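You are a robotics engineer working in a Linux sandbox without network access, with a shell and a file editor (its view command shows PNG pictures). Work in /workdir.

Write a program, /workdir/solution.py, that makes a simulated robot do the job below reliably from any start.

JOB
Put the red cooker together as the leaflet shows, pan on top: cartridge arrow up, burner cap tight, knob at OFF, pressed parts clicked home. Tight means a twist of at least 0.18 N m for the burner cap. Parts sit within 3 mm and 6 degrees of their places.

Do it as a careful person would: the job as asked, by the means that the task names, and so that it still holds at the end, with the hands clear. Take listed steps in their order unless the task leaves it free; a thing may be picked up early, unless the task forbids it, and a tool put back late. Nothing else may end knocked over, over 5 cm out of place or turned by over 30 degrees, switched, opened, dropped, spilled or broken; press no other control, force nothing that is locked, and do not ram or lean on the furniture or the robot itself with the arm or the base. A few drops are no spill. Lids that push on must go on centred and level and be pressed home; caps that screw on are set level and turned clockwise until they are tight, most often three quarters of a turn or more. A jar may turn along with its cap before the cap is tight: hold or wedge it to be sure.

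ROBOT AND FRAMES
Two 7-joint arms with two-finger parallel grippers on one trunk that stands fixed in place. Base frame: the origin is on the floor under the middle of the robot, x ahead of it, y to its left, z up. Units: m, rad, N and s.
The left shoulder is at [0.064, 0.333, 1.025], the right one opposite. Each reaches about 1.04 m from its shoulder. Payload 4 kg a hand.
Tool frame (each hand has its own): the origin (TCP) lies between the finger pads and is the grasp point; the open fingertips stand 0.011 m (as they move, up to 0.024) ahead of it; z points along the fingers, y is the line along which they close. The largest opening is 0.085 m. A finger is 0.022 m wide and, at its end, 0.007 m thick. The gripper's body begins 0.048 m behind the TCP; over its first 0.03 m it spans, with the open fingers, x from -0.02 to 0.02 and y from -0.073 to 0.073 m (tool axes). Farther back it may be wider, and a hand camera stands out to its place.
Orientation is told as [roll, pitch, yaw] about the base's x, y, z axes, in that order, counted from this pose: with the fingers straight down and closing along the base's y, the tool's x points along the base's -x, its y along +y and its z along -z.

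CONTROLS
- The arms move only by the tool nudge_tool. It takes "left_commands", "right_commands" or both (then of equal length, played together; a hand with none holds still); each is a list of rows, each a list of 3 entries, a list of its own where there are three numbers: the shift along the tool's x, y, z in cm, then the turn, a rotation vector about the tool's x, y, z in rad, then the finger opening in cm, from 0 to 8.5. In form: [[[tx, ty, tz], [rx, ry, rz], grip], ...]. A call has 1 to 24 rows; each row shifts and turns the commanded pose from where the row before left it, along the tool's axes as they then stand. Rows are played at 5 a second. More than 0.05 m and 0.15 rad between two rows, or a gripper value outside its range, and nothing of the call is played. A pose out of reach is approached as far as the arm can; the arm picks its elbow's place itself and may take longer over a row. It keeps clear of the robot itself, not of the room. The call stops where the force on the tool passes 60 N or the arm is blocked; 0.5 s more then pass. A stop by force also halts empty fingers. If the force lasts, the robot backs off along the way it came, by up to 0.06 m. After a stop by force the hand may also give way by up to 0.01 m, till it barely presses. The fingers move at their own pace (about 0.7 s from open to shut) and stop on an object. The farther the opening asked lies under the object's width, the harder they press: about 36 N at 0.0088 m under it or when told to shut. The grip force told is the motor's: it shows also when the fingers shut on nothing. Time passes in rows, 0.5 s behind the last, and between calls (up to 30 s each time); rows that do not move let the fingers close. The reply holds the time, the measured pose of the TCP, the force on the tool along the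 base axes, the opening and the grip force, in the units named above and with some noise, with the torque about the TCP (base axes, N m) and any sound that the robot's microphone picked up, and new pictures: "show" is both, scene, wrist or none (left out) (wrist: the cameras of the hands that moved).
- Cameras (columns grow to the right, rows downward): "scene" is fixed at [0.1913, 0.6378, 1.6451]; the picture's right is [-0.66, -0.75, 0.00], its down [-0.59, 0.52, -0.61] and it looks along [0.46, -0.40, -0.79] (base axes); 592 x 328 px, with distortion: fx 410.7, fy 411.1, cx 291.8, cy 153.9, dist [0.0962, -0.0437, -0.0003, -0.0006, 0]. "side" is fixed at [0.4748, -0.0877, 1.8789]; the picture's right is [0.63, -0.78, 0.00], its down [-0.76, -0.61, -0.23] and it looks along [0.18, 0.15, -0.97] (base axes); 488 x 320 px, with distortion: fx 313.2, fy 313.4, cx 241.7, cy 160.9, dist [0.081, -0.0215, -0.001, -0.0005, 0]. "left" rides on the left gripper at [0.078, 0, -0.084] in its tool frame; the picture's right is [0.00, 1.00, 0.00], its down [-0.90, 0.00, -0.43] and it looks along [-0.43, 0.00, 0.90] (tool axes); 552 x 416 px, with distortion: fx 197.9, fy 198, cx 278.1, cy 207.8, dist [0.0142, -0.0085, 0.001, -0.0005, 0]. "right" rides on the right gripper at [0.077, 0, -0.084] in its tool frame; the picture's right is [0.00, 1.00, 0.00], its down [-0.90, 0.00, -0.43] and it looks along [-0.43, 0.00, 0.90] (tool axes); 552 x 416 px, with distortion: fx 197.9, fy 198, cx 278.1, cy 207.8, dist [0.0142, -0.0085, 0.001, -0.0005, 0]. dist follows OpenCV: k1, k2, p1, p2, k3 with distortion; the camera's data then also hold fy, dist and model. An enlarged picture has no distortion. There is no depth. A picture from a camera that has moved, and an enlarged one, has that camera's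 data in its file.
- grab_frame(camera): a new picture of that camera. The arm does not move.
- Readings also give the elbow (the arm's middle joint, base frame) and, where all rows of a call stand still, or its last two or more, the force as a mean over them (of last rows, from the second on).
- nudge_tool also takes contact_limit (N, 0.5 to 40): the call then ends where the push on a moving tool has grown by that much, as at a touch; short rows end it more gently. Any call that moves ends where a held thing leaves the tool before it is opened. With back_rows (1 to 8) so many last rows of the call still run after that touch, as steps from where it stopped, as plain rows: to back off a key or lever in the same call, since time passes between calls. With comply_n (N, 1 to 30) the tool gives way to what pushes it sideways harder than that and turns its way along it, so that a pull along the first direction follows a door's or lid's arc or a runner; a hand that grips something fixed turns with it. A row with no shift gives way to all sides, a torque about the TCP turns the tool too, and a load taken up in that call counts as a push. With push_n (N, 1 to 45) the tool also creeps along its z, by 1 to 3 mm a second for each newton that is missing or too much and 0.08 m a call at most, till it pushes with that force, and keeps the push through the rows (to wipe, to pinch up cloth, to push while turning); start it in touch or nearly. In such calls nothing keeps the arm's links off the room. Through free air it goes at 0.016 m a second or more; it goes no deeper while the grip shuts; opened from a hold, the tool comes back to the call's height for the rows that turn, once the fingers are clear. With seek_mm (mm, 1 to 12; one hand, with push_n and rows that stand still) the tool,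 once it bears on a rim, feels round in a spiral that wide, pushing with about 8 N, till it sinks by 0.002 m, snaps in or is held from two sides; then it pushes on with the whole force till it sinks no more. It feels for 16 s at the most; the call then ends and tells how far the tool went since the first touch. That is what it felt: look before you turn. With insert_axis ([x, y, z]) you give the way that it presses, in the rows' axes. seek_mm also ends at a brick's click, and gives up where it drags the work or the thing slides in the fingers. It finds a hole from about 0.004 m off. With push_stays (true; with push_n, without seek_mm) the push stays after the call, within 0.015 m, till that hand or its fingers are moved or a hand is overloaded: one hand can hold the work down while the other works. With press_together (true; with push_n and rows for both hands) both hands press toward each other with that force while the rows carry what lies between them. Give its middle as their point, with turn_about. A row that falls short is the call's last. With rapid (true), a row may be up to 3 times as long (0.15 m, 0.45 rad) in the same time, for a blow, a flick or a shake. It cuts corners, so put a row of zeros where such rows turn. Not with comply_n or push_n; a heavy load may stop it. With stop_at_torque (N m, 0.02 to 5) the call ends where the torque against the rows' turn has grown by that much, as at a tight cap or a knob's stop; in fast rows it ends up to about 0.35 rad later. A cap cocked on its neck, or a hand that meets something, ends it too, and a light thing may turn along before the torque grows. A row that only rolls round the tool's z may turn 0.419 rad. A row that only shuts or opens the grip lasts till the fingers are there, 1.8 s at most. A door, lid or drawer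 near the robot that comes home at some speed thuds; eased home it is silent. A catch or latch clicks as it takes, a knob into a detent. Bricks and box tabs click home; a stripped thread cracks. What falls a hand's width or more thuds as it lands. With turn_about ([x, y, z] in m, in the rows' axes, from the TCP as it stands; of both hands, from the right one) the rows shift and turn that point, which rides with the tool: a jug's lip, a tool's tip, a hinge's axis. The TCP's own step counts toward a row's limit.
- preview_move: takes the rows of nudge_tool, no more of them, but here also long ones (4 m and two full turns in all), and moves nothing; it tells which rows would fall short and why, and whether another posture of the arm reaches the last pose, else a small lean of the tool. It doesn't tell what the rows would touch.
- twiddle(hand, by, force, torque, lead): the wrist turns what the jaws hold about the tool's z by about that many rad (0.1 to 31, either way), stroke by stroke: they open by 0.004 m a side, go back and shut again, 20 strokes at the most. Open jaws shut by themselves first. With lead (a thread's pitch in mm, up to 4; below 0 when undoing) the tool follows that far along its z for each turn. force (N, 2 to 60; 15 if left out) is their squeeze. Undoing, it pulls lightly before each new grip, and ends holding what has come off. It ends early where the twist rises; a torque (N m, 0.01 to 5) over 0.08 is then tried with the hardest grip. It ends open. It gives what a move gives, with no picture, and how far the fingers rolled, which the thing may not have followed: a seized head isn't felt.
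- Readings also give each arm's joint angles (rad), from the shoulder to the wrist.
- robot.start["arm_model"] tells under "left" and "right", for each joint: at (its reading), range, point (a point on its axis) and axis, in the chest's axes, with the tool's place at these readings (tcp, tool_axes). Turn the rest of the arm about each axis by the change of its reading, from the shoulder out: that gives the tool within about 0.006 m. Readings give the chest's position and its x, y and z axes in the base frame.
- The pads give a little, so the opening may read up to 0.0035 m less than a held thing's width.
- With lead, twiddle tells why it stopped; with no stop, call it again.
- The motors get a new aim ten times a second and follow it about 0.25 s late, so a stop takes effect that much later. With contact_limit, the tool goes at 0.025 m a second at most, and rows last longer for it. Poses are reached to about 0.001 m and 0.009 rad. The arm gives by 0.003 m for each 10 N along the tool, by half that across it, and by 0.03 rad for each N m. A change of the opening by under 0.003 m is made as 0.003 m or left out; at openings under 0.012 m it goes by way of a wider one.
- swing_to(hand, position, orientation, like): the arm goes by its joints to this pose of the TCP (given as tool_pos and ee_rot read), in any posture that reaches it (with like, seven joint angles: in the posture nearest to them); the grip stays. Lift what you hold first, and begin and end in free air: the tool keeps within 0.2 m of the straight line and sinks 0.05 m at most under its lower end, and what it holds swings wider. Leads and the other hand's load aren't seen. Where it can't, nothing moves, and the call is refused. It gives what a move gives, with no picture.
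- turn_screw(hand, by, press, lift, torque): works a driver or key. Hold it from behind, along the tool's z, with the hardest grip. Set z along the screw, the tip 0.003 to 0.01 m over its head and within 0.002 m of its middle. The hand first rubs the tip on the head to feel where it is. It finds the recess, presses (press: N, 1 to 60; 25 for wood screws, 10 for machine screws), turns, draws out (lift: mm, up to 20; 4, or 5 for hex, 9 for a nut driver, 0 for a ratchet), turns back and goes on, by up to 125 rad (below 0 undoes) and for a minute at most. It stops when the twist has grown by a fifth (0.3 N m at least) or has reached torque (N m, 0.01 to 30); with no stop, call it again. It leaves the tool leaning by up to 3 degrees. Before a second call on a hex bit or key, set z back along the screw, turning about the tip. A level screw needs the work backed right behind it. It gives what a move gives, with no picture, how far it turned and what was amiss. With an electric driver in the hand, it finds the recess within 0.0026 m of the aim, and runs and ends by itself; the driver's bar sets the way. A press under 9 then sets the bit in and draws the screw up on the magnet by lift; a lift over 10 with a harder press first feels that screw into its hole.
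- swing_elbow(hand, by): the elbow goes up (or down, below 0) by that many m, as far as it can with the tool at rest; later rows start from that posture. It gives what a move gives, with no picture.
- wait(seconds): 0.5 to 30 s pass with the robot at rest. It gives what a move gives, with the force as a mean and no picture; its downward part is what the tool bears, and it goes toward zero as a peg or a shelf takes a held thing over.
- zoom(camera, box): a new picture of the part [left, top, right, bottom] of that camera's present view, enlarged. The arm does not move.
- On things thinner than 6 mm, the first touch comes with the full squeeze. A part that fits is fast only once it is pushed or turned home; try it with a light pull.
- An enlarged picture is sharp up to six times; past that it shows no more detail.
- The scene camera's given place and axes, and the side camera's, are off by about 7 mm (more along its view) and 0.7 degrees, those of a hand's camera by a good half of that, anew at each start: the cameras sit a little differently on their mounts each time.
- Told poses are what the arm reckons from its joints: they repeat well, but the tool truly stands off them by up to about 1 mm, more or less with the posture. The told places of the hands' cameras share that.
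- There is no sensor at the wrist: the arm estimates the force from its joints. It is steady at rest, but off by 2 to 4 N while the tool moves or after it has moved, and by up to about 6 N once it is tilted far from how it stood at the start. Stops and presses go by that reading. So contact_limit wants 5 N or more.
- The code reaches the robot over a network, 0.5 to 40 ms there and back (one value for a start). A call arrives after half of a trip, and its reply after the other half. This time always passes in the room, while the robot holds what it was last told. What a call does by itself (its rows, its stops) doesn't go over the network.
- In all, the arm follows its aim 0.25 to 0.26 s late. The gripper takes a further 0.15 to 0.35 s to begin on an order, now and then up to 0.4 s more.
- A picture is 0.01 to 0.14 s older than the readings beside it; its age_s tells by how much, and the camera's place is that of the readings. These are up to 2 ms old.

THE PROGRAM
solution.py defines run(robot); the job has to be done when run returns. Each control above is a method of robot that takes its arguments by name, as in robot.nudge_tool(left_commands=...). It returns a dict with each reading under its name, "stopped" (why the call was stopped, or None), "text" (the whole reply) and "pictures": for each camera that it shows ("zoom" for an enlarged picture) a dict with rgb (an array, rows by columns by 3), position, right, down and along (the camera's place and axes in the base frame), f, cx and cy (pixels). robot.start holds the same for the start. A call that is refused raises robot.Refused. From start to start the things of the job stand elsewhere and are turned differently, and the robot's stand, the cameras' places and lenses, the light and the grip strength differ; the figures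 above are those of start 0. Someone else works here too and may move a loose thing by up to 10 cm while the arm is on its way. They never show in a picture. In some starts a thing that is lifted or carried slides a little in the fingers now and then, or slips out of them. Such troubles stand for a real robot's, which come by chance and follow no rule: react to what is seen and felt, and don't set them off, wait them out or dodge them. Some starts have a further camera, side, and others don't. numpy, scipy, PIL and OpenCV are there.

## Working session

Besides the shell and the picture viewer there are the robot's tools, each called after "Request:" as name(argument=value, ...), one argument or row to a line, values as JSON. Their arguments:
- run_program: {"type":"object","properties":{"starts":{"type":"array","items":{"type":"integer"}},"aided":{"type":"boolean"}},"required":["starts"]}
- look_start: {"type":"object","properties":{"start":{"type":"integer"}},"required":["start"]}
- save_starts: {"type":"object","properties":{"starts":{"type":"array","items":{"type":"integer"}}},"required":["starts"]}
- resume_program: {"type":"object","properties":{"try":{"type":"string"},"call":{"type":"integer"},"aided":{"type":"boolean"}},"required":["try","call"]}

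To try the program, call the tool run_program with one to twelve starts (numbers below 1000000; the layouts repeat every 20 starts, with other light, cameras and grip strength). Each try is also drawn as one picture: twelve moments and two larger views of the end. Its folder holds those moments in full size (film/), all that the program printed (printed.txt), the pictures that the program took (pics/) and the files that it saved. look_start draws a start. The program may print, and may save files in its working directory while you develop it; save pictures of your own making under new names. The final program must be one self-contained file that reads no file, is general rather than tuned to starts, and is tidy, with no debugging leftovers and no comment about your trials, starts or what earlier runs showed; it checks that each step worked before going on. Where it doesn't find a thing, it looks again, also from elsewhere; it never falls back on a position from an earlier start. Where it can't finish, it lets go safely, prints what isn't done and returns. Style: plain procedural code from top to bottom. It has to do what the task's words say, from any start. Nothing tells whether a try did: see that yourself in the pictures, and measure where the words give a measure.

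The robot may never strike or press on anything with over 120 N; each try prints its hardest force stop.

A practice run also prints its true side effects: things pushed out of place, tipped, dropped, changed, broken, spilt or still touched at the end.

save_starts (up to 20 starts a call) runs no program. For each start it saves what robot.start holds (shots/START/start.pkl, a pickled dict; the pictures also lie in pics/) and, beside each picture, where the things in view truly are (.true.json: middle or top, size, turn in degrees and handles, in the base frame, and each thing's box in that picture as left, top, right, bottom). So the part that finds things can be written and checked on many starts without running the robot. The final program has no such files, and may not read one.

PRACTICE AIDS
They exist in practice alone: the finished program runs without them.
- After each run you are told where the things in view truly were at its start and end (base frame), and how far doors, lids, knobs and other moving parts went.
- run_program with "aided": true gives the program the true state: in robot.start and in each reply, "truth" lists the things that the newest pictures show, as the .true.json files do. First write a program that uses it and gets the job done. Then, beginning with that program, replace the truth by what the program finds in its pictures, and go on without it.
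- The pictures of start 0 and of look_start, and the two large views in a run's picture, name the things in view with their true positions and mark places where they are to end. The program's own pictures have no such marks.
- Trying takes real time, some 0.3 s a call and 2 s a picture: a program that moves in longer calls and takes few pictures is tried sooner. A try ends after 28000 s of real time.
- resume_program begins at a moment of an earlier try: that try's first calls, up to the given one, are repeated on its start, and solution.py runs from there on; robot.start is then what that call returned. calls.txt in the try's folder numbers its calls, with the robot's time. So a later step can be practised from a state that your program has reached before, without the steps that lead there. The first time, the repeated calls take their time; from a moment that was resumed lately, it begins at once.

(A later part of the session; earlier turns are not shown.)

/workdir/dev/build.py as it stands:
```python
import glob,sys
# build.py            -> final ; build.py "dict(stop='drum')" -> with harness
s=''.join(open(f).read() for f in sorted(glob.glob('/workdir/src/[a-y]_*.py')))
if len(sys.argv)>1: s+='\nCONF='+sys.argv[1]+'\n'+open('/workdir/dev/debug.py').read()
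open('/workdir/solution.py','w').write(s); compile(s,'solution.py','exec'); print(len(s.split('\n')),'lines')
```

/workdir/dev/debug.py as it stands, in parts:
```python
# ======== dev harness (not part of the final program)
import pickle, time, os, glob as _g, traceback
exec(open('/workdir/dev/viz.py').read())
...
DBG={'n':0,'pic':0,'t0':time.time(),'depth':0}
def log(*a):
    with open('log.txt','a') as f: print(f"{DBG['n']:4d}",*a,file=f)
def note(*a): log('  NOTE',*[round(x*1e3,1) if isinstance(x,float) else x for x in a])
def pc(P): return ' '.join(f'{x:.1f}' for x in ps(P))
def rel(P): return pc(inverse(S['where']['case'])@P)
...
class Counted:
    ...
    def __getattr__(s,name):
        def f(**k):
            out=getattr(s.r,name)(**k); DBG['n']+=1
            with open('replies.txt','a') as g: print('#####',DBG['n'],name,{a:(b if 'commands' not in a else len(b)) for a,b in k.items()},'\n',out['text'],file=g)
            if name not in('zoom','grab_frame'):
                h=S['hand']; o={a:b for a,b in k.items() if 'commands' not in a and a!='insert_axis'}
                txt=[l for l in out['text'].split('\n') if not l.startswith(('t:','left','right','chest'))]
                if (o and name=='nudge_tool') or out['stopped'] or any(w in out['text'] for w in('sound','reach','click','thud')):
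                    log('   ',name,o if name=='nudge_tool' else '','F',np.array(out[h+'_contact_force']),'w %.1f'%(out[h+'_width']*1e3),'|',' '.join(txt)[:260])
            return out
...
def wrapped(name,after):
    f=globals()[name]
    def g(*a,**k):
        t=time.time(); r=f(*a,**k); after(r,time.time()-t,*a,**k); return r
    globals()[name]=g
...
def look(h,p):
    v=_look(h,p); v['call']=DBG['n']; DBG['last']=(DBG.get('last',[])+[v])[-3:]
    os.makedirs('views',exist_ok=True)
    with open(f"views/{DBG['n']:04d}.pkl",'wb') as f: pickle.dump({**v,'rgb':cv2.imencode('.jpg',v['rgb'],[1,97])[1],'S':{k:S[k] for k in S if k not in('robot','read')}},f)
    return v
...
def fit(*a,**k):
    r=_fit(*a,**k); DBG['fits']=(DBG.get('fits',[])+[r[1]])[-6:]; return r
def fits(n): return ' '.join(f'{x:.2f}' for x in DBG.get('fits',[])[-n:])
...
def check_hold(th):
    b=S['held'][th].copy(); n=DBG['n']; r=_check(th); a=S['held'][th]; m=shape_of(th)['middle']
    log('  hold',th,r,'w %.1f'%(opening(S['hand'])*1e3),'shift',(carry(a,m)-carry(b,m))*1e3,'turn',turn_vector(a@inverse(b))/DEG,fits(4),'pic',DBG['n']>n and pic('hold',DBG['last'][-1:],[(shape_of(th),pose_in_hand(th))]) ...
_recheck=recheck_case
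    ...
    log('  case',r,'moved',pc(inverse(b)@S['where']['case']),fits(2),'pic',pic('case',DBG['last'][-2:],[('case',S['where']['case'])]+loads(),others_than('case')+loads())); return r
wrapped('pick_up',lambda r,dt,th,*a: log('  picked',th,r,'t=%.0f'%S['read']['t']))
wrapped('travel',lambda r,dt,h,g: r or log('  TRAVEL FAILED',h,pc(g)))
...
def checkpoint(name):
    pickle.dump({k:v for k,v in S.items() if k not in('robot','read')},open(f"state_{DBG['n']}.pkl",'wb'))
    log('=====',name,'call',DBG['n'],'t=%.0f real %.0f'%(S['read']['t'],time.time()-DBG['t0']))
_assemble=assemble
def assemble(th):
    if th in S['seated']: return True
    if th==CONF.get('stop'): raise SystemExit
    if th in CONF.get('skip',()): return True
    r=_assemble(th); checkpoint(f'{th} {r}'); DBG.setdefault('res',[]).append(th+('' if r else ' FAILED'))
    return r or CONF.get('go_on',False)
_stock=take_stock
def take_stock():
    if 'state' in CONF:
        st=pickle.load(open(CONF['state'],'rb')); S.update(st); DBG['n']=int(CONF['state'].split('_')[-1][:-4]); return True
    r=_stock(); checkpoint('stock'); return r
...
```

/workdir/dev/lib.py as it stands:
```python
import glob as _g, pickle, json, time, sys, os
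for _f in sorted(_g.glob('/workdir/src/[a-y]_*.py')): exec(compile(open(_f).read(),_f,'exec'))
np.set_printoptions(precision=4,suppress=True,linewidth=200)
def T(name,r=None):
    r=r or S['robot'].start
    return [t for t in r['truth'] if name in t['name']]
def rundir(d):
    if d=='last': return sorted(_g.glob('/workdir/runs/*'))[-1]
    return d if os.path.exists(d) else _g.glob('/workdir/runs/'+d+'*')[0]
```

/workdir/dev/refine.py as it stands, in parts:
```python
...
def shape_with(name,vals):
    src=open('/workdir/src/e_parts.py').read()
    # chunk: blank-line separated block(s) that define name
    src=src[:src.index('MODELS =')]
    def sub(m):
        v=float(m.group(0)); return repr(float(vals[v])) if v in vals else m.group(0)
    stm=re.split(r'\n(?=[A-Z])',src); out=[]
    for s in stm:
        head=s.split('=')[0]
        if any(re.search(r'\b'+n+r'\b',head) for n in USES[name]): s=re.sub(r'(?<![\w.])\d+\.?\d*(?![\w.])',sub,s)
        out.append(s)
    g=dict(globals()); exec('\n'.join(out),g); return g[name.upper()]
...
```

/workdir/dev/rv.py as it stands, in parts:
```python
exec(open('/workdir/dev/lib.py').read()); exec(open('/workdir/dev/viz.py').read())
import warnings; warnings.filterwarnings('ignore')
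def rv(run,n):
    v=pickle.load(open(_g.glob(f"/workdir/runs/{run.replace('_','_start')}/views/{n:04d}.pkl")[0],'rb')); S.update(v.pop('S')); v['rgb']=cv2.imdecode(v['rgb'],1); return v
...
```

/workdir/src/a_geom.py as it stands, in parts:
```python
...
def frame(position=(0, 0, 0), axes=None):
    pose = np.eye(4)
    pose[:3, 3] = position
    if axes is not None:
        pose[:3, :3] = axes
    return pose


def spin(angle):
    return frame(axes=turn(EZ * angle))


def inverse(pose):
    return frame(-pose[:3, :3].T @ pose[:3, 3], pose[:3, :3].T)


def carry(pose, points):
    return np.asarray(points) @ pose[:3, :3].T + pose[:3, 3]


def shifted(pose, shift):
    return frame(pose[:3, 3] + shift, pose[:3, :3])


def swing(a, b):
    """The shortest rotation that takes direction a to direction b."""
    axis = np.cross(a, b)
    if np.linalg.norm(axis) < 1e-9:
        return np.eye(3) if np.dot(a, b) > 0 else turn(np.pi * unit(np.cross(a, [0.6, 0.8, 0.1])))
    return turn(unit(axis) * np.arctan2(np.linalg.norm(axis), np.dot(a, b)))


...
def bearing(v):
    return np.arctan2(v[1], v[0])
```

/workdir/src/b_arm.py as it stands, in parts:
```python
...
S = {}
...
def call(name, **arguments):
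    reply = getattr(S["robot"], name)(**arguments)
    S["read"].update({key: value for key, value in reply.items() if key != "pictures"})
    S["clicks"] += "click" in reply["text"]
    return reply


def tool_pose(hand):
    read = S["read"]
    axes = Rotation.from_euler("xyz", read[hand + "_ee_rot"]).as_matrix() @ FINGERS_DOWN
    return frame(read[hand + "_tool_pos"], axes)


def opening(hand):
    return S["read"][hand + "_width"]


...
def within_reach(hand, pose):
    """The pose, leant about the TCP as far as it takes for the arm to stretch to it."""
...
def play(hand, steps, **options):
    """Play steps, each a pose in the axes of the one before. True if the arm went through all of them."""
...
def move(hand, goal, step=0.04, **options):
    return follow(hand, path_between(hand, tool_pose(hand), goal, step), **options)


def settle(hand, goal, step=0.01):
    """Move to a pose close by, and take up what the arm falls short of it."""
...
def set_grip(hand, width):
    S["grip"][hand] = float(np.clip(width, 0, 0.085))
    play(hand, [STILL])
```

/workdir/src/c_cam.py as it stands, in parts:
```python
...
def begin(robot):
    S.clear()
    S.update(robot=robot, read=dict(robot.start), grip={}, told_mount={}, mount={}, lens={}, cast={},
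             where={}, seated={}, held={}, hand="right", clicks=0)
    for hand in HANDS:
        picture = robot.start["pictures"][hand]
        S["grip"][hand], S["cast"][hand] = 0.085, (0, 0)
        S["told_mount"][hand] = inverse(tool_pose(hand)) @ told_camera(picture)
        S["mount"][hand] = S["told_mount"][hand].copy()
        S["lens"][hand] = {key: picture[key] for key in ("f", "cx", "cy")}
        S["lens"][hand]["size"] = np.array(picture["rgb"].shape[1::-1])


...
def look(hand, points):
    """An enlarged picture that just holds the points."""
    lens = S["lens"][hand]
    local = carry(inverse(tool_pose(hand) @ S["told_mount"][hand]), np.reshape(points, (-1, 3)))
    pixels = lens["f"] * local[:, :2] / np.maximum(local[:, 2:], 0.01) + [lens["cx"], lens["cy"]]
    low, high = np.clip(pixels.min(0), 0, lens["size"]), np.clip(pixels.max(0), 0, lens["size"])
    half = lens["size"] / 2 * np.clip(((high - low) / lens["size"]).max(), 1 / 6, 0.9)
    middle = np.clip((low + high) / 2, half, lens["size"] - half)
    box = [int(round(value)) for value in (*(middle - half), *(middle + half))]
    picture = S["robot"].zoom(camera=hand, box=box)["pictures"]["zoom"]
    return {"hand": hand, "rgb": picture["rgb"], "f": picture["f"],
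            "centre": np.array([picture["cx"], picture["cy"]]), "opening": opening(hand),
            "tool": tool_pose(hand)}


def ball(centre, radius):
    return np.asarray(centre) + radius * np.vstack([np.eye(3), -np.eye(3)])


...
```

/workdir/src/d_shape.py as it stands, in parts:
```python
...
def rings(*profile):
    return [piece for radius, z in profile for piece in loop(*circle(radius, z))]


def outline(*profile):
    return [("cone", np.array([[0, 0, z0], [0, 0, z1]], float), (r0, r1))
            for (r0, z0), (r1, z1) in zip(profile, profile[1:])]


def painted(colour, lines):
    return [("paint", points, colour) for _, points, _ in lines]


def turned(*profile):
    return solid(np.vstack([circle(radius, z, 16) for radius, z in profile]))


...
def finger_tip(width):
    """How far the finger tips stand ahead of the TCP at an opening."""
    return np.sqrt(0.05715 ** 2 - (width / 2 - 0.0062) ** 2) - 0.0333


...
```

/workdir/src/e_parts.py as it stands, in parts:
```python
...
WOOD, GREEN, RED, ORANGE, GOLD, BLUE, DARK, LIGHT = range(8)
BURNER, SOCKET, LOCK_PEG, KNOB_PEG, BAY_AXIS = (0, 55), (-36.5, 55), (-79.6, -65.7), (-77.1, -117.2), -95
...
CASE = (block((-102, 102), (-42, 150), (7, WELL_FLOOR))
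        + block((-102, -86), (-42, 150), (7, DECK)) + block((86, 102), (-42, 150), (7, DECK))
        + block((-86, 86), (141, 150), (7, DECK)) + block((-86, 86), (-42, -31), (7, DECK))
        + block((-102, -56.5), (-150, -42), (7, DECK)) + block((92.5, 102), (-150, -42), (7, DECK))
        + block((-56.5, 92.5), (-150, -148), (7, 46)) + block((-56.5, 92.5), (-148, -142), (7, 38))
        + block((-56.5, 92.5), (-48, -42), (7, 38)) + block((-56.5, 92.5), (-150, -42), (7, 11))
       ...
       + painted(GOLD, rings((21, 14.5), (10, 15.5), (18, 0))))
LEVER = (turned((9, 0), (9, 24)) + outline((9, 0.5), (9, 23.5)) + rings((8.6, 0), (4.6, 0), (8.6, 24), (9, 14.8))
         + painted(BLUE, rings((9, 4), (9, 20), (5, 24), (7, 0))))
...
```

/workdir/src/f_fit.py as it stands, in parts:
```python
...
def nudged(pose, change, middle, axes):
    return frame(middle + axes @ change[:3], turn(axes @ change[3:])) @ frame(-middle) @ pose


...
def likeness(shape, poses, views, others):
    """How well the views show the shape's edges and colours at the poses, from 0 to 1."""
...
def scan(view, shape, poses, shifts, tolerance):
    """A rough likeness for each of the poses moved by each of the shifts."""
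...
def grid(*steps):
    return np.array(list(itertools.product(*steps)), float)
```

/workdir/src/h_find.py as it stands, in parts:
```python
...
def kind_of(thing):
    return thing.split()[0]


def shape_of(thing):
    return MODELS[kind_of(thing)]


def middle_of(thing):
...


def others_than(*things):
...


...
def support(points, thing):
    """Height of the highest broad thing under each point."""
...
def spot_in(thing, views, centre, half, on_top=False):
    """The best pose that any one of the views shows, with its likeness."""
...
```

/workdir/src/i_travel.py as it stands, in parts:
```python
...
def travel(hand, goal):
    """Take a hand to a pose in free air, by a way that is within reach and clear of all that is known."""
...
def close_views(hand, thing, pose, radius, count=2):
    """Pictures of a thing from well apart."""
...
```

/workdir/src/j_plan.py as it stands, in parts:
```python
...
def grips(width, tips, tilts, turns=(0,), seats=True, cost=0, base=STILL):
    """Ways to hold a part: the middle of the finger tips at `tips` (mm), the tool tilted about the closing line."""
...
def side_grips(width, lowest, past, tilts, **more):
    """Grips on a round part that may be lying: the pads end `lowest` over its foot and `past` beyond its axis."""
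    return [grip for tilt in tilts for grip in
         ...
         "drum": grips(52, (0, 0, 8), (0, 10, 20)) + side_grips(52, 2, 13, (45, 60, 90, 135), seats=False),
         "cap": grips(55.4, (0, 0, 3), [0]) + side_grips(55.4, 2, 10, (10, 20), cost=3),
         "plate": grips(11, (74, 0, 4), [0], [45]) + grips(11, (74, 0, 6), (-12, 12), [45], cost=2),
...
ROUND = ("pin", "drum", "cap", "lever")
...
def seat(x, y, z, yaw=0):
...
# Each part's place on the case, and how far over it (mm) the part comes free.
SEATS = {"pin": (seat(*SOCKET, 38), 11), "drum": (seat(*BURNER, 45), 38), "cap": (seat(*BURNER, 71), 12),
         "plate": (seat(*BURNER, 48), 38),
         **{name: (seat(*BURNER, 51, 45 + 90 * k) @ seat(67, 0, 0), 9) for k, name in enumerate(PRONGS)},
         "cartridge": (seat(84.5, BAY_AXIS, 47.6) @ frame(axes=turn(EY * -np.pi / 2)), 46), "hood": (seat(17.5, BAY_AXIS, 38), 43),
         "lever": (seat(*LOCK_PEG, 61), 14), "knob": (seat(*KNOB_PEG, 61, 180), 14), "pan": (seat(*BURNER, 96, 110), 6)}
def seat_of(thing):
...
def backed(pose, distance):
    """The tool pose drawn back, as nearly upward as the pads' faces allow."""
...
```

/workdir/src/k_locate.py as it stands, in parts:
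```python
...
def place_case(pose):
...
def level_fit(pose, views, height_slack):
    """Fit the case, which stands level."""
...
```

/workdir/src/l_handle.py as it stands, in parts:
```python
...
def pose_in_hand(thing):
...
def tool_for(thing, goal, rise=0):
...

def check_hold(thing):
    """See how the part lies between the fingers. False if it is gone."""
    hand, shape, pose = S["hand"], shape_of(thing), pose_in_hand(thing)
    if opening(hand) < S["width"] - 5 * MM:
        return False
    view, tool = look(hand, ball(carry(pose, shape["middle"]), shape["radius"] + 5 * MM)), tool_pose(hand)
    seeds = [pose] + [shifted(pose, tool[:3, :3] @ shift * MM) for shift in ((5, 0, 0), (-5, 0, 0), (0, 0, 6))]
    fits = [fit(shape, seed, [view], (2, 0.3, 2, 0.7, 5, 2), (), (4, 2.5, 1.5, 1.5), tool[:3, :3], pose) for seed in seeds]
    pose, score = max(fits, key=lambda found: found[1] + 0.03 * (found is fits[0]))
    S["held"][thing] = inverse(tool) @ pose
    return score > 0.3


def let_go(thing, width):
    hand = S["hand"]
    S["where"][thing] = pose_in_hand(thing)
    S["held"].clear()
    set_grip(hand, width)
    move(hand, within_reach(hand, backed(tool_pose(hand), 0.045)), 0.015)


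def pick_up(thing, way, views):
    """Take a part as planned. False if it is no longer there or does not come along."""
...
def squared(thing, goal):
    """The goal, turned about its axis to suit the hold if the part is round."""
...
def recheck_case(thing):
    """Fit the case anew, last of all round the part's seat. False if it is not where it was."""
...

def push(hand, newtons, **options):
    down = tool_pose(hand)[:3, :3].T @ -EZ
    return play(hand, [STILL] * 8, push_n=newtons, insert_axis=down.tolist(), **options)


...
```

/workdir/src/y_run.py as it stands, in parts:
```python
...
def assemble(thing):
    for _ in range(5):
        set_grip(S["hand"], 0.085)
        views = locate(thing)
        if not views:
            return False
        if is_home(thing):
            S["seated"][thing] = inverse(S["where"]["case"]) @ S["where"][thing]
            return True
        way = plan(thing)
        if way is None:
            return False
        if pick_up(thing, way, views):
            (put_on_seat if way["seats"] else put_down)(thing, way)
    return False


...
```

View /workdir/v/a.jpg

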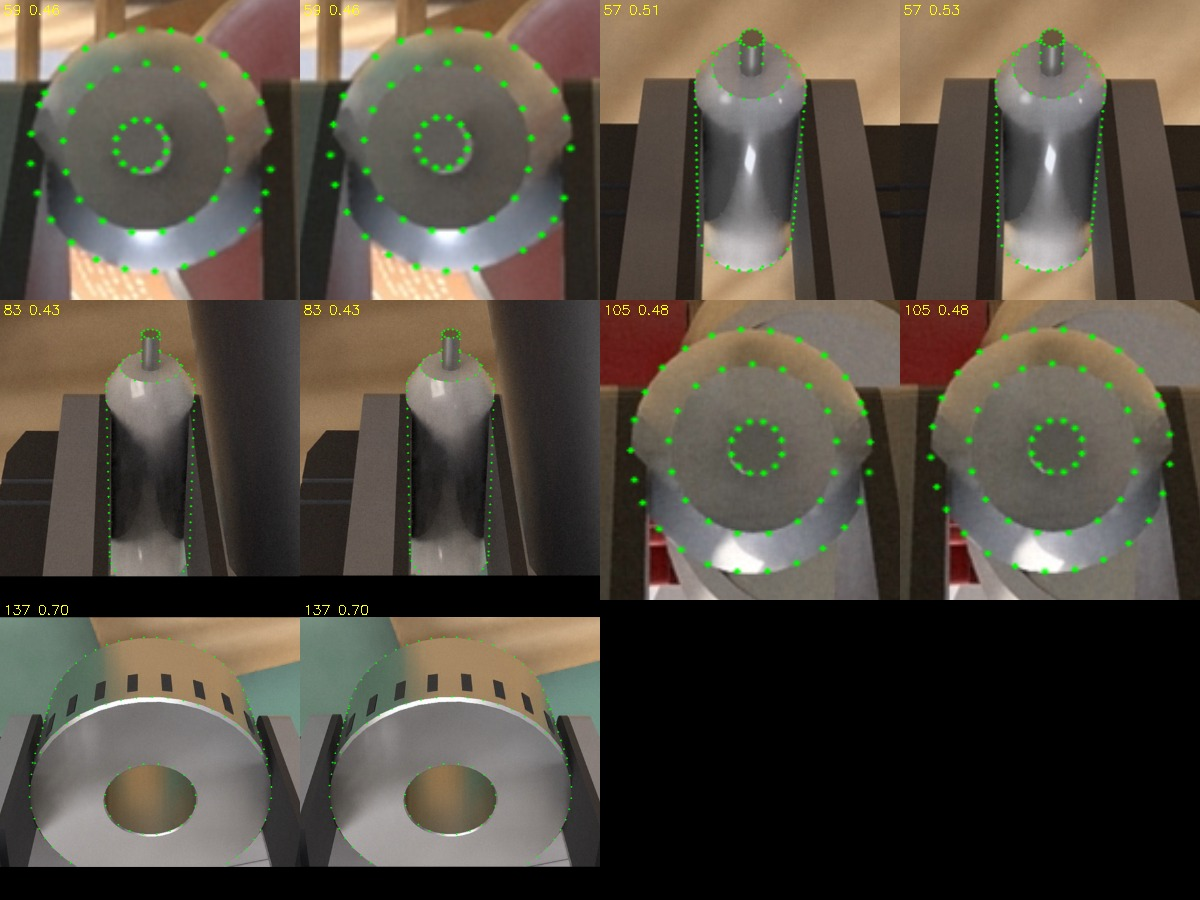

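```bash
cd /workdir; python3 - <<'E'
p='src/b_arm.py'; s=open(p).read()
s=s.replace('''S["clicks"] += "click" in reply["text"]''','''S["clicks"] += "click" in reply["text"] or "snap" in reply["text"]''')
open(p,'w').write(s)
p='src/c_cam.py'; s=open(p).read()
s=s.replace('''inverse(tool_pose(hand) @ S["told_mount"][hand]), np''','''inverse(tool_pose(hand) @ S["mount"][hand]), np''')
open(p,'w').write(s)
p='src/j_plan.py'; s=open(p).read()
s=s.replace('seat(*SOCKET, 38), 11)','seat(*SOCKET, 40), 9)').replace('side_grips(55.4, 2, 10, (10, 20), cost=3)','side_grips(55.4, 2, 10, (10, 20, 45), seats=False)')
open(p,'w').write(s)
p='src/l_handle.py'; s=open(p).read()
i=s.index('def check_hold('); j=s.index('def let_go(')
s=s[:i]+'''def check_hold(thing):
    """See how the part lies between the fingers, for it may have slid. False if it is gone."""
    hand, shape, pose = S["hand"], shape_of(thing), pose_in_hand(thing)
    if opening(hand) < S["width"] - 5 * MM:
        return False
    view, tool = look(hand, ball(carry(pose, shape["middle"]), shape["radius"] + 8 * MM)), tool_pose(hand)
    view["opening"], axes = max(view["opening"] - 1.5 * MM, 0), tool[:3, :3]
    tips = carry(tool, EZ * (finger_tip(S["width"]) - 6 * MM))
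    poses = [nudged(pose, np.r_[0, 0, 0, 0, angle * DEG, 0], tips, axes) for angle in range(-24, 25, 6)]
    shifts = grid(np.arange(-12, 13, 2), [0], np.arange(-6, 15, 2)) * MM @ axes.T
    scores = scan(view, shape, poses, shifts, 1.5 * MM) - 4 * np.linalg.norm(shifts, axis=1)
    seeds = [pose] + [shifted(poses[k], shifts[scores[k].argmax()]) for k in np.argsort(-scores.max(1))[:3]]
    stayed = fit(shape, pose, [view], (0.7, 0.3, 0.7, 0.5, 1, 1), (), (3, 2, 1.5, 1.5), axes)
    slid = [fit(shape, seed, [view], (2, 0.5, 2, 1.5, 5, 3), (), (4, 2.5, 1.5, 1.5), axes, pose) for seed in seeds]
    pose, score = max([stayed] + [(found, merit - 0.06) for found, merit in slid], key=lambda found: found[1])
    if score > 0.3:
        S["held"][thing] = inverse(tool) @ pose
    return score > 0.3 or opening(hand) > max(S["width"] - 2 * MM, 2 * MM)


'''+s[j:]
i=s.index('def push(')
s=s[:i]+'''def lower(hand, depth, newtons, step=2 * MM):
    """Go straight down until the push has grown that much. True at a touch."""
    return not move(hand, shifted(tool_pose(hand), -depth * EZ), step, contact_limit=newtons)


def feel_for_hole(hand):
    down = tool_pose(hand)[:3, :3].T @ -EZ
    play(hand, [STILL] * 4, push_n=10, seek_mm=4, insert_axis=down.tolist())
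    lower(hand, 0.05, 5)


def height_over(thing, goal):
    return pose_in_hand(thing)[2, 3] - goal[2, 3]


def put_on_seat(thing, way):
    hand, rise = way["hand"], SEATS[thing][1] * MM
    offset = inverse(S["where"]["case"]) @ way["goal"]
    if thing == "cap":
        offset = SEATS[thing][0] @ spin(STROKE / 2 - bearing(way["grip"]["pose"][:3, 0]))
    if travel(hand, within_reach(hand, tool_for(thing, S["where"]["case"] @ offset, rise + 0.015))) and recheck_case(thing) and check_hold(thing):
        goal = squared(thing, S["where"]["case"] @ offset)
        settle(hand, tool_for(thing, goal, rise + 4 * MM))
        lower(hand, rise + 0.012, 6, 3 * MM)
        note("touch", thing, height_over(thing, goal))
        if height_over(thing, goal) > rise - 1.5 * MM:
            feel_for_hole(hand)
            note("sought", thing, height_over(thing, goal))
        if kind_of(thing) in ("pin", "prong", "lever", "knob"):
            lower(hand, 0.045, 40)
            note("pressed", thing, height_over(thing, goal))
        if thing == "cap":
            screw_on(hand, goal)
    let_go(thing, way["release"])


STROKE = 96 * DEG


def screw_on(hand, goal):
    checkpoint("screw")
    for _ in range(6):
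        start = tool_pose(hand)
        reply = call("twiddle", hand=hand, by=STROKE, force=15, torque=0.3, lead=1)
        log(reply["text"].split("\\n")[-2:], rel(start), "->", rel(tool_pose(hand)))
        S["grip"][hand] = opening(hand)
        if "rise" in reply["text"] or "rose" in reply["text"]:
            break
        move(hand, frame(tool_pose(hand)[:3, 3], start[:3, :3]))
'''
open(p,'w').write(s)
p='dev/debug.py'; s=open(p).read()
s=s.replace("import pickle,","import warnings; warnings.filterwarnings('ignore')\nimport pickle,").replace("'click','thud')","'click','heard')").replace("fits(4),'pic'","fits(5),'pic'")
s=s.replace("' '.join(txt)[:260])","' '.join(txt).replace('the force on the tool changed by as much as was asked; the commanded pose now lies on the row\\'s line, as far along as the tool got','TOUCH').replace(f'({h} hand)','')[:300])")
open(p,'w').write(s)
E
python3 dev/build.py "dict(go_on=True)"
```

```text
1616 lines
```

Request:
run_program(
  starts=[16,11],
)

```text
start 16: the program ran to its end; ended at 1618 s after 957 calls; force stops 0; side effects: none; picture: runs/013_start16/film.png
truly, at the start (base frame, m): red cooker case middle [0.688, 0.164, 0.794], turned -92.0 degrees; burner drum middle [0.527, 0.616, 0.762], turned -34.0 degrees; square drip plate middle [0.785, 0.605, 0.759], turned 154.0 degrees; pan prong middle [0.825, 0.371, 0.777], turned -92.0 degrees; pan prong middle [0.78, 0.373, 0.777], turned -92.0 degrees; pan prong middle [0.735, 0.374, 0.777], turned -92.0 degrees; pan prong middle [0.69, 0.375, 0.777], turned -92.0 degrees; short orange cartridge middle [0.595, -0.09, 0.786], turned 178.0 degrees; cartridge hood middle [0.74, -0.068, 0.783], turned -85.0 degrees; little custard pan middle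 [0.769, -0.327, 0.779], turned 9.0 degrees; spark pin middle [0.526, 0.172, 0.758], turned 15.0 degrees; burner cap middle [0.61, 0.531, 0.76], turned 101.0 degrees; pointer knob middle [0.555, 0.362, 0.766], turned -142.0 degrees; lever grip middle [0.489, 0.338, 0.749], turned -98.0 degrees
truly, at the end (base frame, m): red cooker case middle [0.656, 0.179, 0.794], turned -121.0 degrees; burner drum middle [0.685, 0.227, 0.811], turned 145.0 degrees; square drip plate middle [0.769, 0.608, 0.759], turned 155.0 degrees; pan prong middle [0.705, 0.164, 0.794], turned -113.0 degrees; pan prong middle [0.625, 0.205, 0.794], turned 173.0 degrees; pan prong middle [0.645, 0.261, 0.809], turned 20.0 degrees; pan prong middle [0.704, 0.279, 0.794], turned -26.0 degrees; short orange cartridge middle [0.787, 0.057, 0.819], turned 77.0 degrees; cartridge hood middle [0.659, 0.012, 0.808], turned -99.0 degrees; little custard pan middle [0.626, 0.312, 0.828], turned 160.0 degrees; spark pin middle [0.654, 0.242, 0.814], turned -146.0 degrees; burner cap middle [0.685, 0.226, 0.835], turned -161.0 degrees; pointer knob middle [0.554, 0.388, 0.766], turned 150.0 degrees; lever grip middle [0.578, 0.095, 0.775], turned -44.0 degrees
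['cap FAILED', 'plate FAILED', 'prong 1 FAILED', 'prong 2 FAILED', 'prong 3 FAILED', 'prong 4 FAILED', 'cartridge FAILED', 'hood FAILED', 'lever FAILED', 'knob FAILED', 'pan FAILED']

start 11: the program ran to its end; ended at 1321 s after 812 calls; force stops 0; side effects: none; picture: runs/013_start11/film.png
truly, at the start (base frame, m): red cooker case middle [0.682, 0.073, 0.794], turned -89.0 degrees; burner drum middle [0.578, 0.556, 0.76], turned 89.0 degrees; square drip plate middle [0.716, 0.48, 0.759], turned -92.0 degrees; pan prong middle [0.81, 0.285, 0.777], turned -89.0 degrees; pan prong middle [0.765, 0.285, 0.777], turned -89.0 degrees; pan prong middle [0.72, 0.284, 0.777], turned -89.0 degrees; pan prong middle [0.675, 0.284, 0.777], turned -89.0 degrees; short orange cartridge middle [0.599, -0.186, 0.786], turned -179.0 degrees; cartridge hood middle [0.783, -0.168, 0.783], turned 84.0 degrees; little custard pan middle [0.655, -0.391, 0.801], turned -90.0 degrees; spark pin middle [0.519, 0.102, 0.758], turned 147.0 degrees; burner cap middle [0.569, 0.412, 0.76], turned -89.0 degrees; pointer knob middle [0.53, 0.276, 0.766], turned -43.0 degrees; lever grip middle [0.494, 0.209, 0.749], turned 20.0 degrees
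truly, at the end (base frame, m): red cooker case middle [0.708, 0.084, 0.796], turned -67.0 degrees; burner drum middle [0.686, 0.134, 0.813], turned 84.0 degrees; square drip plate middle [0.68, 0.129, 0.823], turned -89.0 degrees; pan prong middle [0.81, 0.285, 0.777], turned -89.0 degrees; pan prong middle [0.765, 0.285, 0.777], turned -89.0 degrees; pan prong middle [0.718, 0.285, 0.777], turned -89.0 degrees; pan prong middle [0.675, 0.284, 0.777], turned -89.0 degrees; short orange cartridge middle [0.599, -0.186, 0.786], turned -179.0 degrees; cartridge hood middle [0.712, -0.023, 0.843], turned -85.0 degrees; little custard pan middle [0.653, -0.489, 0.768], turned -101.0 degrees; spark pin middle [0.652, 0.12, 0.813], turned -100.0 degrees; burner cap middle [0.685, 0.134, 0.837], turned -52.0 degrees; pointer knob middle [0.607, -0.046, 0.766], turned -88.0 degrees; lever grip middle [0.602, -0.013, 0.761], turned 165.0 degrees; cooker board middle [0.682, 0.078, 0.763], turned -89.0 degrees; cooker leaflet middle [1.024, 0.07, 0.873], turned -102.0 degrees
['cap FAILED', 'plate FAILED', 'prong 1 FAILED', 'prong 2 FAILED', 'prong 3 FAILED', 'prong 4 FAILED', 'cartridge FAILED', 'hood FAILED', 'lever FAILED', 'knob FAILED', 'pan FAILED']
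```

```bash
cd /workdir; grep -v spot runs/013_start11/log.txt | cut -c1-300 | sed -n '4,62p'
```

```text
  46 best pin 530.0 118.5 758.5 94.8 -87.0 -38.0 |case -152.3 46.8 6.5 95.0 -87.0 -38.7 0.77 0.42 1s pic 1
  46 PLAN pin ('left', 'seat', 'cost 2.5', 'tilt 35', 'w 12/28/28', 'lean 55') 1s
  51     nudge_tool {'contact_limit': 8} F [2.9 1.  0.2] w 28.2 | 
  54   hold pin True w 11.5 shift [ 0.3 -0.1 -0.1] turn [-0.1  0.4 -0.2] 0.60 0.62 0.62 0.39 0.26 pic 2
  54   picked pin True t=117
  58   case True moved 0.0 -0.4 0.3 0.0 -0.0 0.2 0.26 0.60 pic 3
  59   hold pin True w 11.5 shift [ 0.1  0.  -0.1] turn [-0.   0.4 -0.1] 0.60 0.61 0.61 0.46 0.49 pic 4
  63     nudge_tool {'contact_limit': 6} F [3.2 1.3 1.7] w 11.5 | stopped in row 8 : TOUCH
  63   NOTE touch pin 1.2
  64     nudge_tool {'contact_limit': 40} F [1.9 0.8 2.7] w 11.5 | heard: snap stopped in row 19 : TOUCH
  64   NOTE pressed pin -6.2
  71 best pin 646.5 127.2 793.1 -0.1 -0.0 -3.1 |case -35.4 55.1 40.8 -0.1 -0.0 -3.8 0.63 0.57 1s pic 5
  71   home? pin True [1.  0.8 0.1]
  71 ===== pin True call 71 t=147 real 148
  76 best drum 577.7 552.2 747.8 -16.0 -0.6 -1.5 |case -99.1 480.8 -4.6 -16.0 -0.6 -2.2 0.72 0s pic 6
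  76 PLAN drum ('left', 'seat', 'cost 0.7', 'tilt 10', 'w 52/68/68', 'lean 9') 1s
  83     nudge_tool {'contact_limit': 8} F [ 2.  -1.   0.6] w 67.8 | 
  86   hold drum True w 51.8 shift [-0.1 -0.1  0.3] turn [-0.  -0.9 -0.1] 0.74 0.75 0.75 0.75 0.56 pic 7
  86   picked drum True t=171
  89   case True moved 0.0 -0.0 0.1 -0.0 -0.0 0.0 0.56 0.68 pic 8
  90   hold drum True w 51.8 shift [ 0.2  0.  -0.2] turn [-0.2 -1.4 -0.1] 0.67 0.68 0.63 0.68 0.60 pic 9
  94     nudge_tool {'contact_limit': 6} F [1.5 0.8 1.4] w 51.8 | stopped in row 16 : TOUCH
  94   NOTE touch drum 1.5
 101 best drum 683.0 127.5 798.0 0.0 -0.0 -157.9 |case 1.1 55.0 45.6 0.0 -0.0 -158.6 0.75 0s pic 10
 101   home? drum True [1.1 0.6 0. ]
 101 ===== drum True call 101 t=192 real 196
 106 best cap 569.5 411.9 753.5 -0.6 0.8 -1.9 |case -109.1 340.7 1.1 -0.6 0.8 -2.6 0.66 0s pic 11
 106 PLAN cap ('left', 'seat', 'cost 2.1', 'tilt 0', 'w 55/71/71', 'lean 1') 1s
 111     nudge_tool {'contact_limit': 8} F [2.2 1.7 0.4] w 72.0 | 
 114   hold cap True w 56.0 shift [ 0.  -0.   0.1] turn [-0.2 -0.7  0.1] 0.71 0.72 0.72 0.72 0.71 pic 12
 114   picked cap True t=213
 117   case True moved 0.1 0.2 -0.1 -0.0 0.0 0.1 0.71 0.82 pic 13
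 118   hold cap True w 56.0 shift [ 0.  0. -0.] turn [-0.   0.1  0.1] 0.73 0.71 0.71 0.72 0.71 pic 14
 120     nudge_tool {'contact_limit': 6} F [0.8 0.  0.2] w 56.0 | stopped in row 7 : TOUCH
 120   NOTE touch cap 6.1
 120 ===== screw call 120 t=221 real 232
 121 ['fingers rolled: 1.676', 'strokes: 2'] 0.7 55.2 100.0 -179.7 -0.4 48.2 -> -0.1 54.7 99.3 -179.6 0.1 -48.1
 123 ['fingers rolled: 1.676', 'strokes: 2'] -0.6 54.4 99.7 -179.5 -0.4 48.6 -> -0.4 55.1 99.6 -179.5 0.5 -47.5
 125 ['fingers rolled: 1.676', 'strokes: 2'] 0.4 55.2 99.6 -179.6 -0.4 48.7 -> 0.4 54.3 99.0 179.9 0.4 -47.5
 127 ['fingers rolled: 1.676', 'strokes: 2'] 0.3 54.8 99.0 -179.6 -0.5 48.9 -> 0.1 54.5 99.1 -179.3 0.5 -47.3
 129 ['fingers rolled: 1.676', 'strokes: 2'] 0.4 54.6 98.8 -179.4 -0.3 49.0 -> 0.1 54.9 98.4 -179.6 0.9 -47.1
 131 ['fingers rolled: 1.676', 'strokes: 2'] 0.2 54.3 99.0 -179.6 -0.4 49.1 -> -0.1 54.9 99.1 -179.3 0.4 -46.6
 140 best cap 681.2 127.1 827.8 -0.4 0.1 -4.4 |case -0.7 54.4 75.5 -0.4 0.1 -5.2 0.65 0s pic 15
 140   home? cap False [0.9 4.5 0.4]
 140 PLAN cap ('left', 'seat', 'cost 2.1', 'tilt 0', 'w 55/71/71', 'lean 0') 1s
 147     nudge_tool {'contact_limit': 8} F [-0.7  1.2  0.9] w 72.0 | 
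 150   hold cap True w 56.0 shift [-0.  -0.1  0.4] turn [-1.2 -8.9 -0.2] 0.57 0.64 0.63 0.63 0.63 pic 16
 150   picked cap True t=310
 154   case False moved 0.0 0.0 0.0 0.0 0.0 0.0 0.63 0.12 pic 17
 161 best cap 686.9 134.4 831.0 0.5 -1.4 2.6 |case 5.0 61.7 78.7 0.5 -1.4 1.8 0.71 0s pic 18
 161   home? cap False [8.2 7.7 1.5]
 161 PLAN cap ('left', 'seat', 'cost 2.1', 'tilt 0', 'w 55/71/71', 'lean 1') 1s
 168     nudge_tool {'contact_limit': 8} F [0.5 0.6 1.2] w 72.0 | 
 171   hold cap True w 54.7 shift [-0.4 -0.2  0.9] turn [ 0.3 -0.8  0.1] 0.74 0.74 0.74 0.74 0.53 pic 19
 171   picked cap True t=343
 174   case False moved 0.0 0.0 0.0 0.0 0.0 0.0 0.53 0.14 pic 20
 181 best cap 684.3 134.0 830.9 0.6 -1.3 3.3 |case 2.4 61.3 78.6 0.6 -1.3 2.5 0.70 0s pic 21
 181   home? cap False [6.6 7.6 1.5]
 181 PLAN cap ('left', 'seat', 'cost 2.1', 'tilt 0', 'w 55/71/71', 'lean 1') 1s
```

```bash
cd /workdir; awk "/^##### 121 /{f=1;print;next} /^#####/{f=0} f" runs/013_start11/replies.txt | grep -v 'right\|chest' | cut -c1-200; cat > solution.py <<'E'
exec(open('/workdir/dev/lib.py').read())
def run(robot):
    S.update(robot=robot,read=dict(robot.start),grip={'left':0.0434},clicks=0); h='left'
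    start=tool_pose(h)
    for k in range(18):
        r=call('twiddle',hand=h,by=1.676,force=15,torque=0.3,lead=1.25); S['grip'][h]=opening(h)
        t=[x for x in robot.grab_frame(camera=h)['truth'] if 'cap' in x['name'] or 'case' in x['name']]
        print(k,'%.1f'%(tool_pose(h)[2,3]*1e3),[(x['centre'][2],x['yaw']) for x in t],'%.0f'%(opening(h)*1e3),'|'.join(l for l in r['text'].split('\n') if not l.startswith(('left','right','chest')))[:150])
        if len([l for l in r['text'].split('\n') if not l.startswith(('left','right','chest'))])>3 and 'rolled: 1.6' not in r['text']: break
        move(h,frame(tool_pose(h)[:3,3],start[:3,:3]))
E
```

```text
##### 121 twiddle {'hand': 'left', 'by': 1.6755160819145565, 'force': 15, 'torque': 0.3, 'lead': 1} 
 t: 228.7
left_tool_pos: [0.6819, 0.1274, 0.8516]
left_ee_rot: [-0.007, -0.002, 2.316]
left_contact_force: [1.1, 0.8, -0.1]
left_mean force: [1.2, 0.81, -0.13]
left_wrist_torque: [-0.01, 0.09, -0.13]
left_width: 0.0701
left_grip_force: 0.1
left_joint angles: [0.164, 1.038, -0.435, 0.86, 0.391, 1.307, 0.323]
left_elbow: [0.4168, 0.277, 1.241]
fingers rolled: 1.676
strokes: 2
```

Request:
resume_program(
  try="013_start11",
  call=120,
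  aided=true,
)

```text
start 11: the program ran to its end; ended at 356 s after 35 calls; force stops 0; side effects: none; picture: runs/014_start11/film.png
truly, at the start (base frame, m): red cooker case middle [0.682, 0.073, 0.794], turned -89.0 degrees; burner drum middle [0.578, 0.556, 0.76], turned 89.0 degrees; square drip plate middle [0.716, 0.48, 0.759], turned -92.0 degrees; pan prong middle [0.81, 0.285, 0.777], turned -89.0 degrees; pan prong middle [0.765, 0.285, 0.777], turned -89.0 degrees; pan prong middle [0.72, 0.284, 0.777], turned -89.0 degrees; pan prong middle [0.675, 0.284, 0.777], turned -89.0 degrees; short orange cartridge middle [0.599, -0.186, 0.786], turned -179.0 degrees; cartridge hood middle [0.783, -0.168, 0.783], turned 84.0 degrees; little custard pan middle [0.655, -0.391, 0.801], turned -90.0 degrees; spark pin middle [0.519, 0.102, 0.758], turned 147.0 degrees; burner cap middle [0.569, 0.412, 0.76], turned -89.0 degrees; pointer knob middle [0.53, 0.276, 0.766], turned -43.0 degrees; lever grip middle [0.494, 0.209, 0.749], turned 20.0 degrees
truly, at the end (base frame, m): red cooker case middle [0.683, 0.073, 0.794], turned -89.0 degrees; burner drum middle [0.682, 0.129, 0.811], turned 60.0 degrees; square drip plate middle [0.716, 0.48, 0.759], turned -92.0 degrees; pan prong middle [0.81, 0.285, 0.777], turned -89.0 degrees; pan prong middle [0.765, 0.285, 0.777], turned -89.0 degrees; pan prong middle [0.72, 0.284, 0.777], turned -89.0 degrees; pan prong middle [0.675, 0.284, 0.777], turned -89.0 degrees; short orange cartridge middle [0.599, -0.186, 0.786], turned -179.0 degrees; cartridge hood middle [0.783, -0.168, 0.783], turned 84.0 degrees; little custard pan middle [0.655, -0.391, 0.801], turned -90.0 degrees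; spark pin middle [0.645, 0.128, 0.812], turned -123.0 degrees; burner cap middle [0.682, 0.128, 0.832], turned -98.0 degrees; pointer knob middle [0.53, 0.276, 0.766], turned -43.0 degrees; lever grip middle [0.494, 0.209, 0.749], turned 20.0 degrees; cooker board middle [0.682, 0.078, 0.763], turned -89.0 degrees; cooker leaflet middle [1.024, 0.07, 0.873], turned -102.0 degrees
0 851.7 [(0.794, -89.0), (0.835, -180.0)] 70 t: 228.7|fingers rolled: 1.676|strokes: 2
1 851.4 [(0.794, -89.0), (0.835, 84.0)] 70 t: 240.0|fingers rolled: 1.676|strokes: 2
2 851.3 [(0.794, -89.0), (0.835, -12.0)] 69 t: 250.8|fingers rolled: 1.676|strokes: 2
3 851.1 [(0.794, -89.0), (0.834, -109.0)] 69 t: 261.7|fingers rolled: 1.676|strokes: 2
4 850.7 [(0.794, -89.0), (0.834, 155.0)] 69 t: 272.9|fingers rolled: 1.676|strokes: 2
5 850.3 [(0.794, -89.0), (0.834, 59.0)] 69 t: 284.1|fingers rolled: 1.676|strokes: 2
6 850.4 [(0.794, -89.0), (0.833, -36.0)] 69 t: 295.2|fingers rolled: 1.676|strokes: 2
7 849.9 [(0.794, -89.0), (0.833, -132.0)] 70 t: 306.4|fingers rolled: 1.676|strokes: 2
8 849.4 [(0.794, -89.0), (0.833, 132.0)] 70 t: 317.2|fingers rolled: 1.676|strokes: 2
9 849.0 [(0.794, -89.0), (0.832, 35.0)] 69 t: 328.4|fingers rolled: 1.676|strokes: 2
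10 848.7 [(0.794, -89.0), (0.832, -61.0)] 69 t: 339.5|fingers rolled: 1.676|strokes: 2
11 849.5 [(0.794, -89.0), (0.832, -98.0)] 69 t: 355.8|fingers rolled: 0.524|strokes: 2|stopped: the twist at the wrist rose to the torque asked for
```

```bash
cd /workdir
python3 - <<'E'
p='src/e_parts.py'; s=open(p).read()
i=s.index('CAP = ('); j=s.index('LEVER = (')
s=s[:i]+'''CAP = (turned((26.7, 0), (27.8, 1), (27.8, 14.5), (3, 16.5)) + outline((27.7, 1), (27.7, 14)) + rings((27.7, 1), (27.3, 14.8))
       + painted(GOLD, rings((21, 15.5), (10, 16.5), (18, 0))))
'''+s[j:]
open(p,'w').write(s)
p='src/j_plan.py'; s=open(p).read()
s=s.replace('seat(*BURNER, 71), 12)','seat(*BURNER, 71.5), 11)').replace('seat(*SOCKET, 40), 9)','seat(*SOCKET, 40.3), 9)').replace('(seat(*BURNER, 45), 38)','(seat(*BURNER, 45.5), 38)').replace('grips(55.4, (0, 0, 3), [0])','grips(55.6, (0, 0, 4), [0])').replace('55.4','55.6')
open(p,'w').write(s)

p='src/k_locate.py'; s=open(p).read()
s+='''

def find_case():
    """Find the case again after it has been moved."""
    hand, middle = S["hand"], S["where"]["case"][:3, 3]
    views = close_views(hand, "case", S["where"]["case"], 0.26)
    seated = {name: S["where"].pop(name) for name in S["seated"]}
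    pose, score = spot_in("case", views, middle, (0.15, 0.15))
    S["where"].update(seated)
    if score > 0.2:
        place_case(frame(np.r_[pose[:2, 3], middle[2]]) @ spin(bearing(pose[:3, 0])))
        place_case(level_fit(S["where"]["case"], views, 0.5)[0])
    return score > 0.2
'''
open(p,'w').write(s)

p='src/l_handle.py'; s=open(p).read()
i=s.index('def let_go(')
s=s[:i]+'''def lower(hand, depth, newtons, step=2 * MM):
    """Go straight down until the push has grown that much. True at a touch."""
    return not move(hand, shifted(tool_pose(hand), -depth * EZ), step, contact_limit=newtons)


def let_go(thing, width):
    hand = S["hand"]
    S["where"][thing] = pose_in_hand(thing)
    S["held"].clear()
    set_grip(hand, width)
    move(hand, within_reach(hand, backed(tool_pose(hand), 0.045)), 0.015)


def note_loss(thing):
    """The part has left the fingers: it is to be looked for under the place where that was noticed."""
    pose = pose_in_hand(thing)
    S["held"].clear()
    points = carry(pose, shape_of(thing)["corners"])
    S["where"][thing] = shifted(pose, EZ * (support(points, thing) - points[:, 2]).max())
    set_grip(S["hand"], 0.06)


def take_hold(thing, way, views):
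    """Close the fingers on a part as planned. False if it is no longer there."""
    hand, shape, width = way["hand"], shape_of(thing), way["grip"]["width"]
    if not travel(hand, within_reach(hand, backed(way["pick"], 0.045))):
        return False
    set_grip(hand, way["wide"])
    view = look(hand, ball(middle_of(thing), shape["radius"] + 8 * MM))
    pose, _ = fit(shape, S["where"][thing], views + [view], (2, 2, 2, 3, 3, 3), others_than(thing), (3, 1.5, 1.5))
    if likeness(shape, [pose], [view], others_than(thing)) < 0.25:
        return False
    tips = carry(way["pick"], EZ * finger_tip(width))
    pick = shifted(way["pick"], carry(pose @ inverse(S["where"][thing]), tips) - tips)
    settle(hand, backed(pick, 0.012))
    move(hand, pick, 0.004, contact_limit=8)
    set_grip(hand, max(width - 12 * MM, 0))
    short = (inverse(tool_pose(hand)) @ pick)[:3, 3] * [1, 0, 1]
    S["held"][thing], S["width"] = frame(short) @ inverse(way["grip"]["pose"]), width
    S["taken from"] = pose_in_hand(thing)
    del S["where"][thing]
    if abs(opening(hand) - width) > 4.5 * MM:
        let_go(thing, way["wide"])
    return thing in S["held"]


def lift(thing, way):
    """Raise the part a little. False if it is fast or does not come along."""
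    hand = way["hand"]
    free = move(hand, within_reach(hand, shifted(tool_pose(hand), 0.03 * EZ)), 0.005, contact_limit=14)
    if not check_hold(thing):
        note_loss(thing)
    elif not free:
        put_back(thing, way)
    return thing in S["held"]


def squared(thing, goal):
    """The goal, turned about its axis to suit the hold if the part is round."""
    if kind_of(thing) not in ROUND:
        return goal
    pose = pose_in_hand(thing)
    return frame(goal[:3, 3], swing(pose[:3, 2], goal[:3, 2]) @ pose[:3, :3])


def carry_over(thing, goal, rise):
    """Bring the held part over a goal. False if the arm did not get there or the part is lost."""
    hand = S["hand"]
    arrived = travel(hand, within_reach(hand, tool_for(thing, goal, rise)))
    if not check_hold(thing):
        note_loss(thing)
    return arrived and thing in S["held"]


def put_down(thing, goal, release):
    """Set the held part down on something level."""
    if carry_over(thing, goal, 0.025):
        settle(S["hand"], tool_for(thing, squared(thing, goal), 6 * MM))
    if thing in S["held"]:
        lower(S["hand"], 0.25, 5, 2 * MM)
        let_go(thing, release)


def put_back(thing, way):
    if np.linalg.norm(pose_in_hand(thing)[:2, 3] - S["taken from"][:2, 3]) > 5 * MM:
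        return put_down(thing, S["taken from"], way["wide"])
    lower(S["hand"], 0.06, 5)
    let_go(thing, way["wide"])


# ---------------------------------------------------------------- seating

PRESSED = ("pin", "prong", "lever", "knob")
STROKE, THREAD_PITCH, CAP_TORQUE = 90 * DEG, 1.2, 0.3


def recheck_case(thing):
    """Fit the case anew, last of all round the part's seat. False if it is not where it was."""
    hand, spot_on_it = S["hand"], carry(seat_of(thing), shape_of(thing)["middle"] * [1, 1, 0])
    views = [look(hand, ball(spot_on_it, radius)) for radius in (0.13, 0.05)]
    case, score = level_fit(S["where"]["case"], views, 0.3)
    if score > 0.3:
        place_case(case)
    return score > 0.3


def feel_for_hole(hand):
    down = tool_pose(hand)[:3, :3].T @ -EZ
    play(hand, [STILL] * 4, push_n=10, seek_mm=4, insert_axis=down.tolist())
    lower(hand, 0.05, 5)


def press_home(hand):
    """Press ever harder until the part clicks."""
    clicks = S["clicks"]
    for newtons in (20, 32, 40):
        lower(hand, 0.045, newtons, 3 * MM)
        if S["clicks"] > clicks:
            break


def screw_on(hand):
    """Turn the cap in strokes that keep the fingers off the spark pin. True once it is tight."""
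    axes = tool_pose(hand)[:3, :3]
    for _ in range(30):
        reply = call("twiddle", hand=hand, by=STROKE, force=15, torque=CAP_TORQUE, lead=THREAD_PITCH)
        S["grip"][hand] = opening(hand)
        if "stopped" in reply["text"]:
            return "torque asked" in reply["text"]
        move(hand, frame(np.r_[seat_of("cap")[:2, 3], tool_pose(hand)[2, 3]], axes))
    return False


def height_over(thing, goal):
    return pose_in_hand(thing)[2, 3] - goal[2, 3]


def put_on_seat(thing, way):
    hand, rise, clicks = way["hand"], SEATS[thing][1] * MM, S["clicks"]
    offset = inverse(S["where"]["case"]) @ way["goal"]
    if thing == "cap":
        offset = SEATS[thing][0] @ spin(STROKE / 2 - bearing(way["grip"]["pose"][:3, 0]))
    ready = carry_over(thing, S["where"]["case"] @ offset, rise + 0.015)
    if ready and not recheck_case(thing):
        ready = find_case() and carry_over(thing, S["where"]["case"] @ offset, rise + 0.015) and recheck_case(thing)
    if not ready:
        return thing in S["held"] and put_back(thing, way)
    goal = squared(thing, S["where"]["case"] @ offset)
    settle(hand, tool_for(thing, goal, rise + 4 * MM))
    lower(hand, rise + 0.012, 6, 3 * MM)
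    note("touch", thing, height_over(thing, goal))
    if height_over(thing, goal) > rise - 1.5 * MM:
        feel_for_hole(hand)
        note("sought", thing, height_over(thing, goal))
    if kind_of(thing) in PRESSED:
        press_home(hand)
        note("pressed", thing, height_over(thing, goal))
        S["fast"][thing] = S["clicks"] > clicks
    if thing == "cap":
        S["fast"][thing] = screw_on(hand)
    let_go(thing, way["release"])
'''
open(p,'w').write(s)
p='src/c_cam.py'; s=open(p).read()
s=s.replace('held={}, hand','fast={}, held={}, hand')
open(p,'w').write(s)
p='src/y_run.py'; s=open(p).read()
s=s.replace('''        if pick_up(thing, way, views):
            (put_on_seat if way["seats"] else put_down)(thing, way)
''','''        if take_hold(thing, way, views) and lift(thing, way):
            if way["seats"]:
                put_on_seat(thing, way)
            else:
                put_down(thing, way["goal"], way["release"])
''')
open(p,'w').write(s)
p='dev/debug.py'; s=open(p).read()
s=s.replace("wrapped('pick_up',lambda r,dt,th,*a: log('  picked',th,r,'t=%.0f'%S['read']['t']))","wrapped('take_hold',lambda r,dt,th,*a: log('  took',th,r,'w %.1f'%(opening(S['hand'])*1e3),'t=%.0f'%S['read']['t']))\nwrapped('note_loss',lambda r,dt,th: log('  LOST',th))\nwrapped('find_case',lambda r,dt: log('  FIND CASE',r,pc(S['where']['case'])))\nwrapped('screw_on',lambda r,dt,*a: log('  screwed',r,rel(tool_pose(S['hand']))))")
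s=s.replace("    r=_assemble(th);","    if th in CONF.get('once',()): CONF['left']=1\n    r=_assemble(th); CONF.pop('left',0);")
s=s.replace("_stock=take_stock","""_plan=plan
def plan(th):
    if CONF.get('left')==0: return None
    r=_plan(th)
    if r and r['seats'] and 'left' in CONF: CONF['left']-=1
    return r
_stock=take_stock""")
s=s.replace("S.update(st); DBG","S.update(st); DBG")
open(p,'w').write(s)
E
python3 dev/build.py "dict(state='/workdir/runs/013_start11/state_101.pkl',once=SEATS,stop='prong 2')"
```

```text
1693 lines
```

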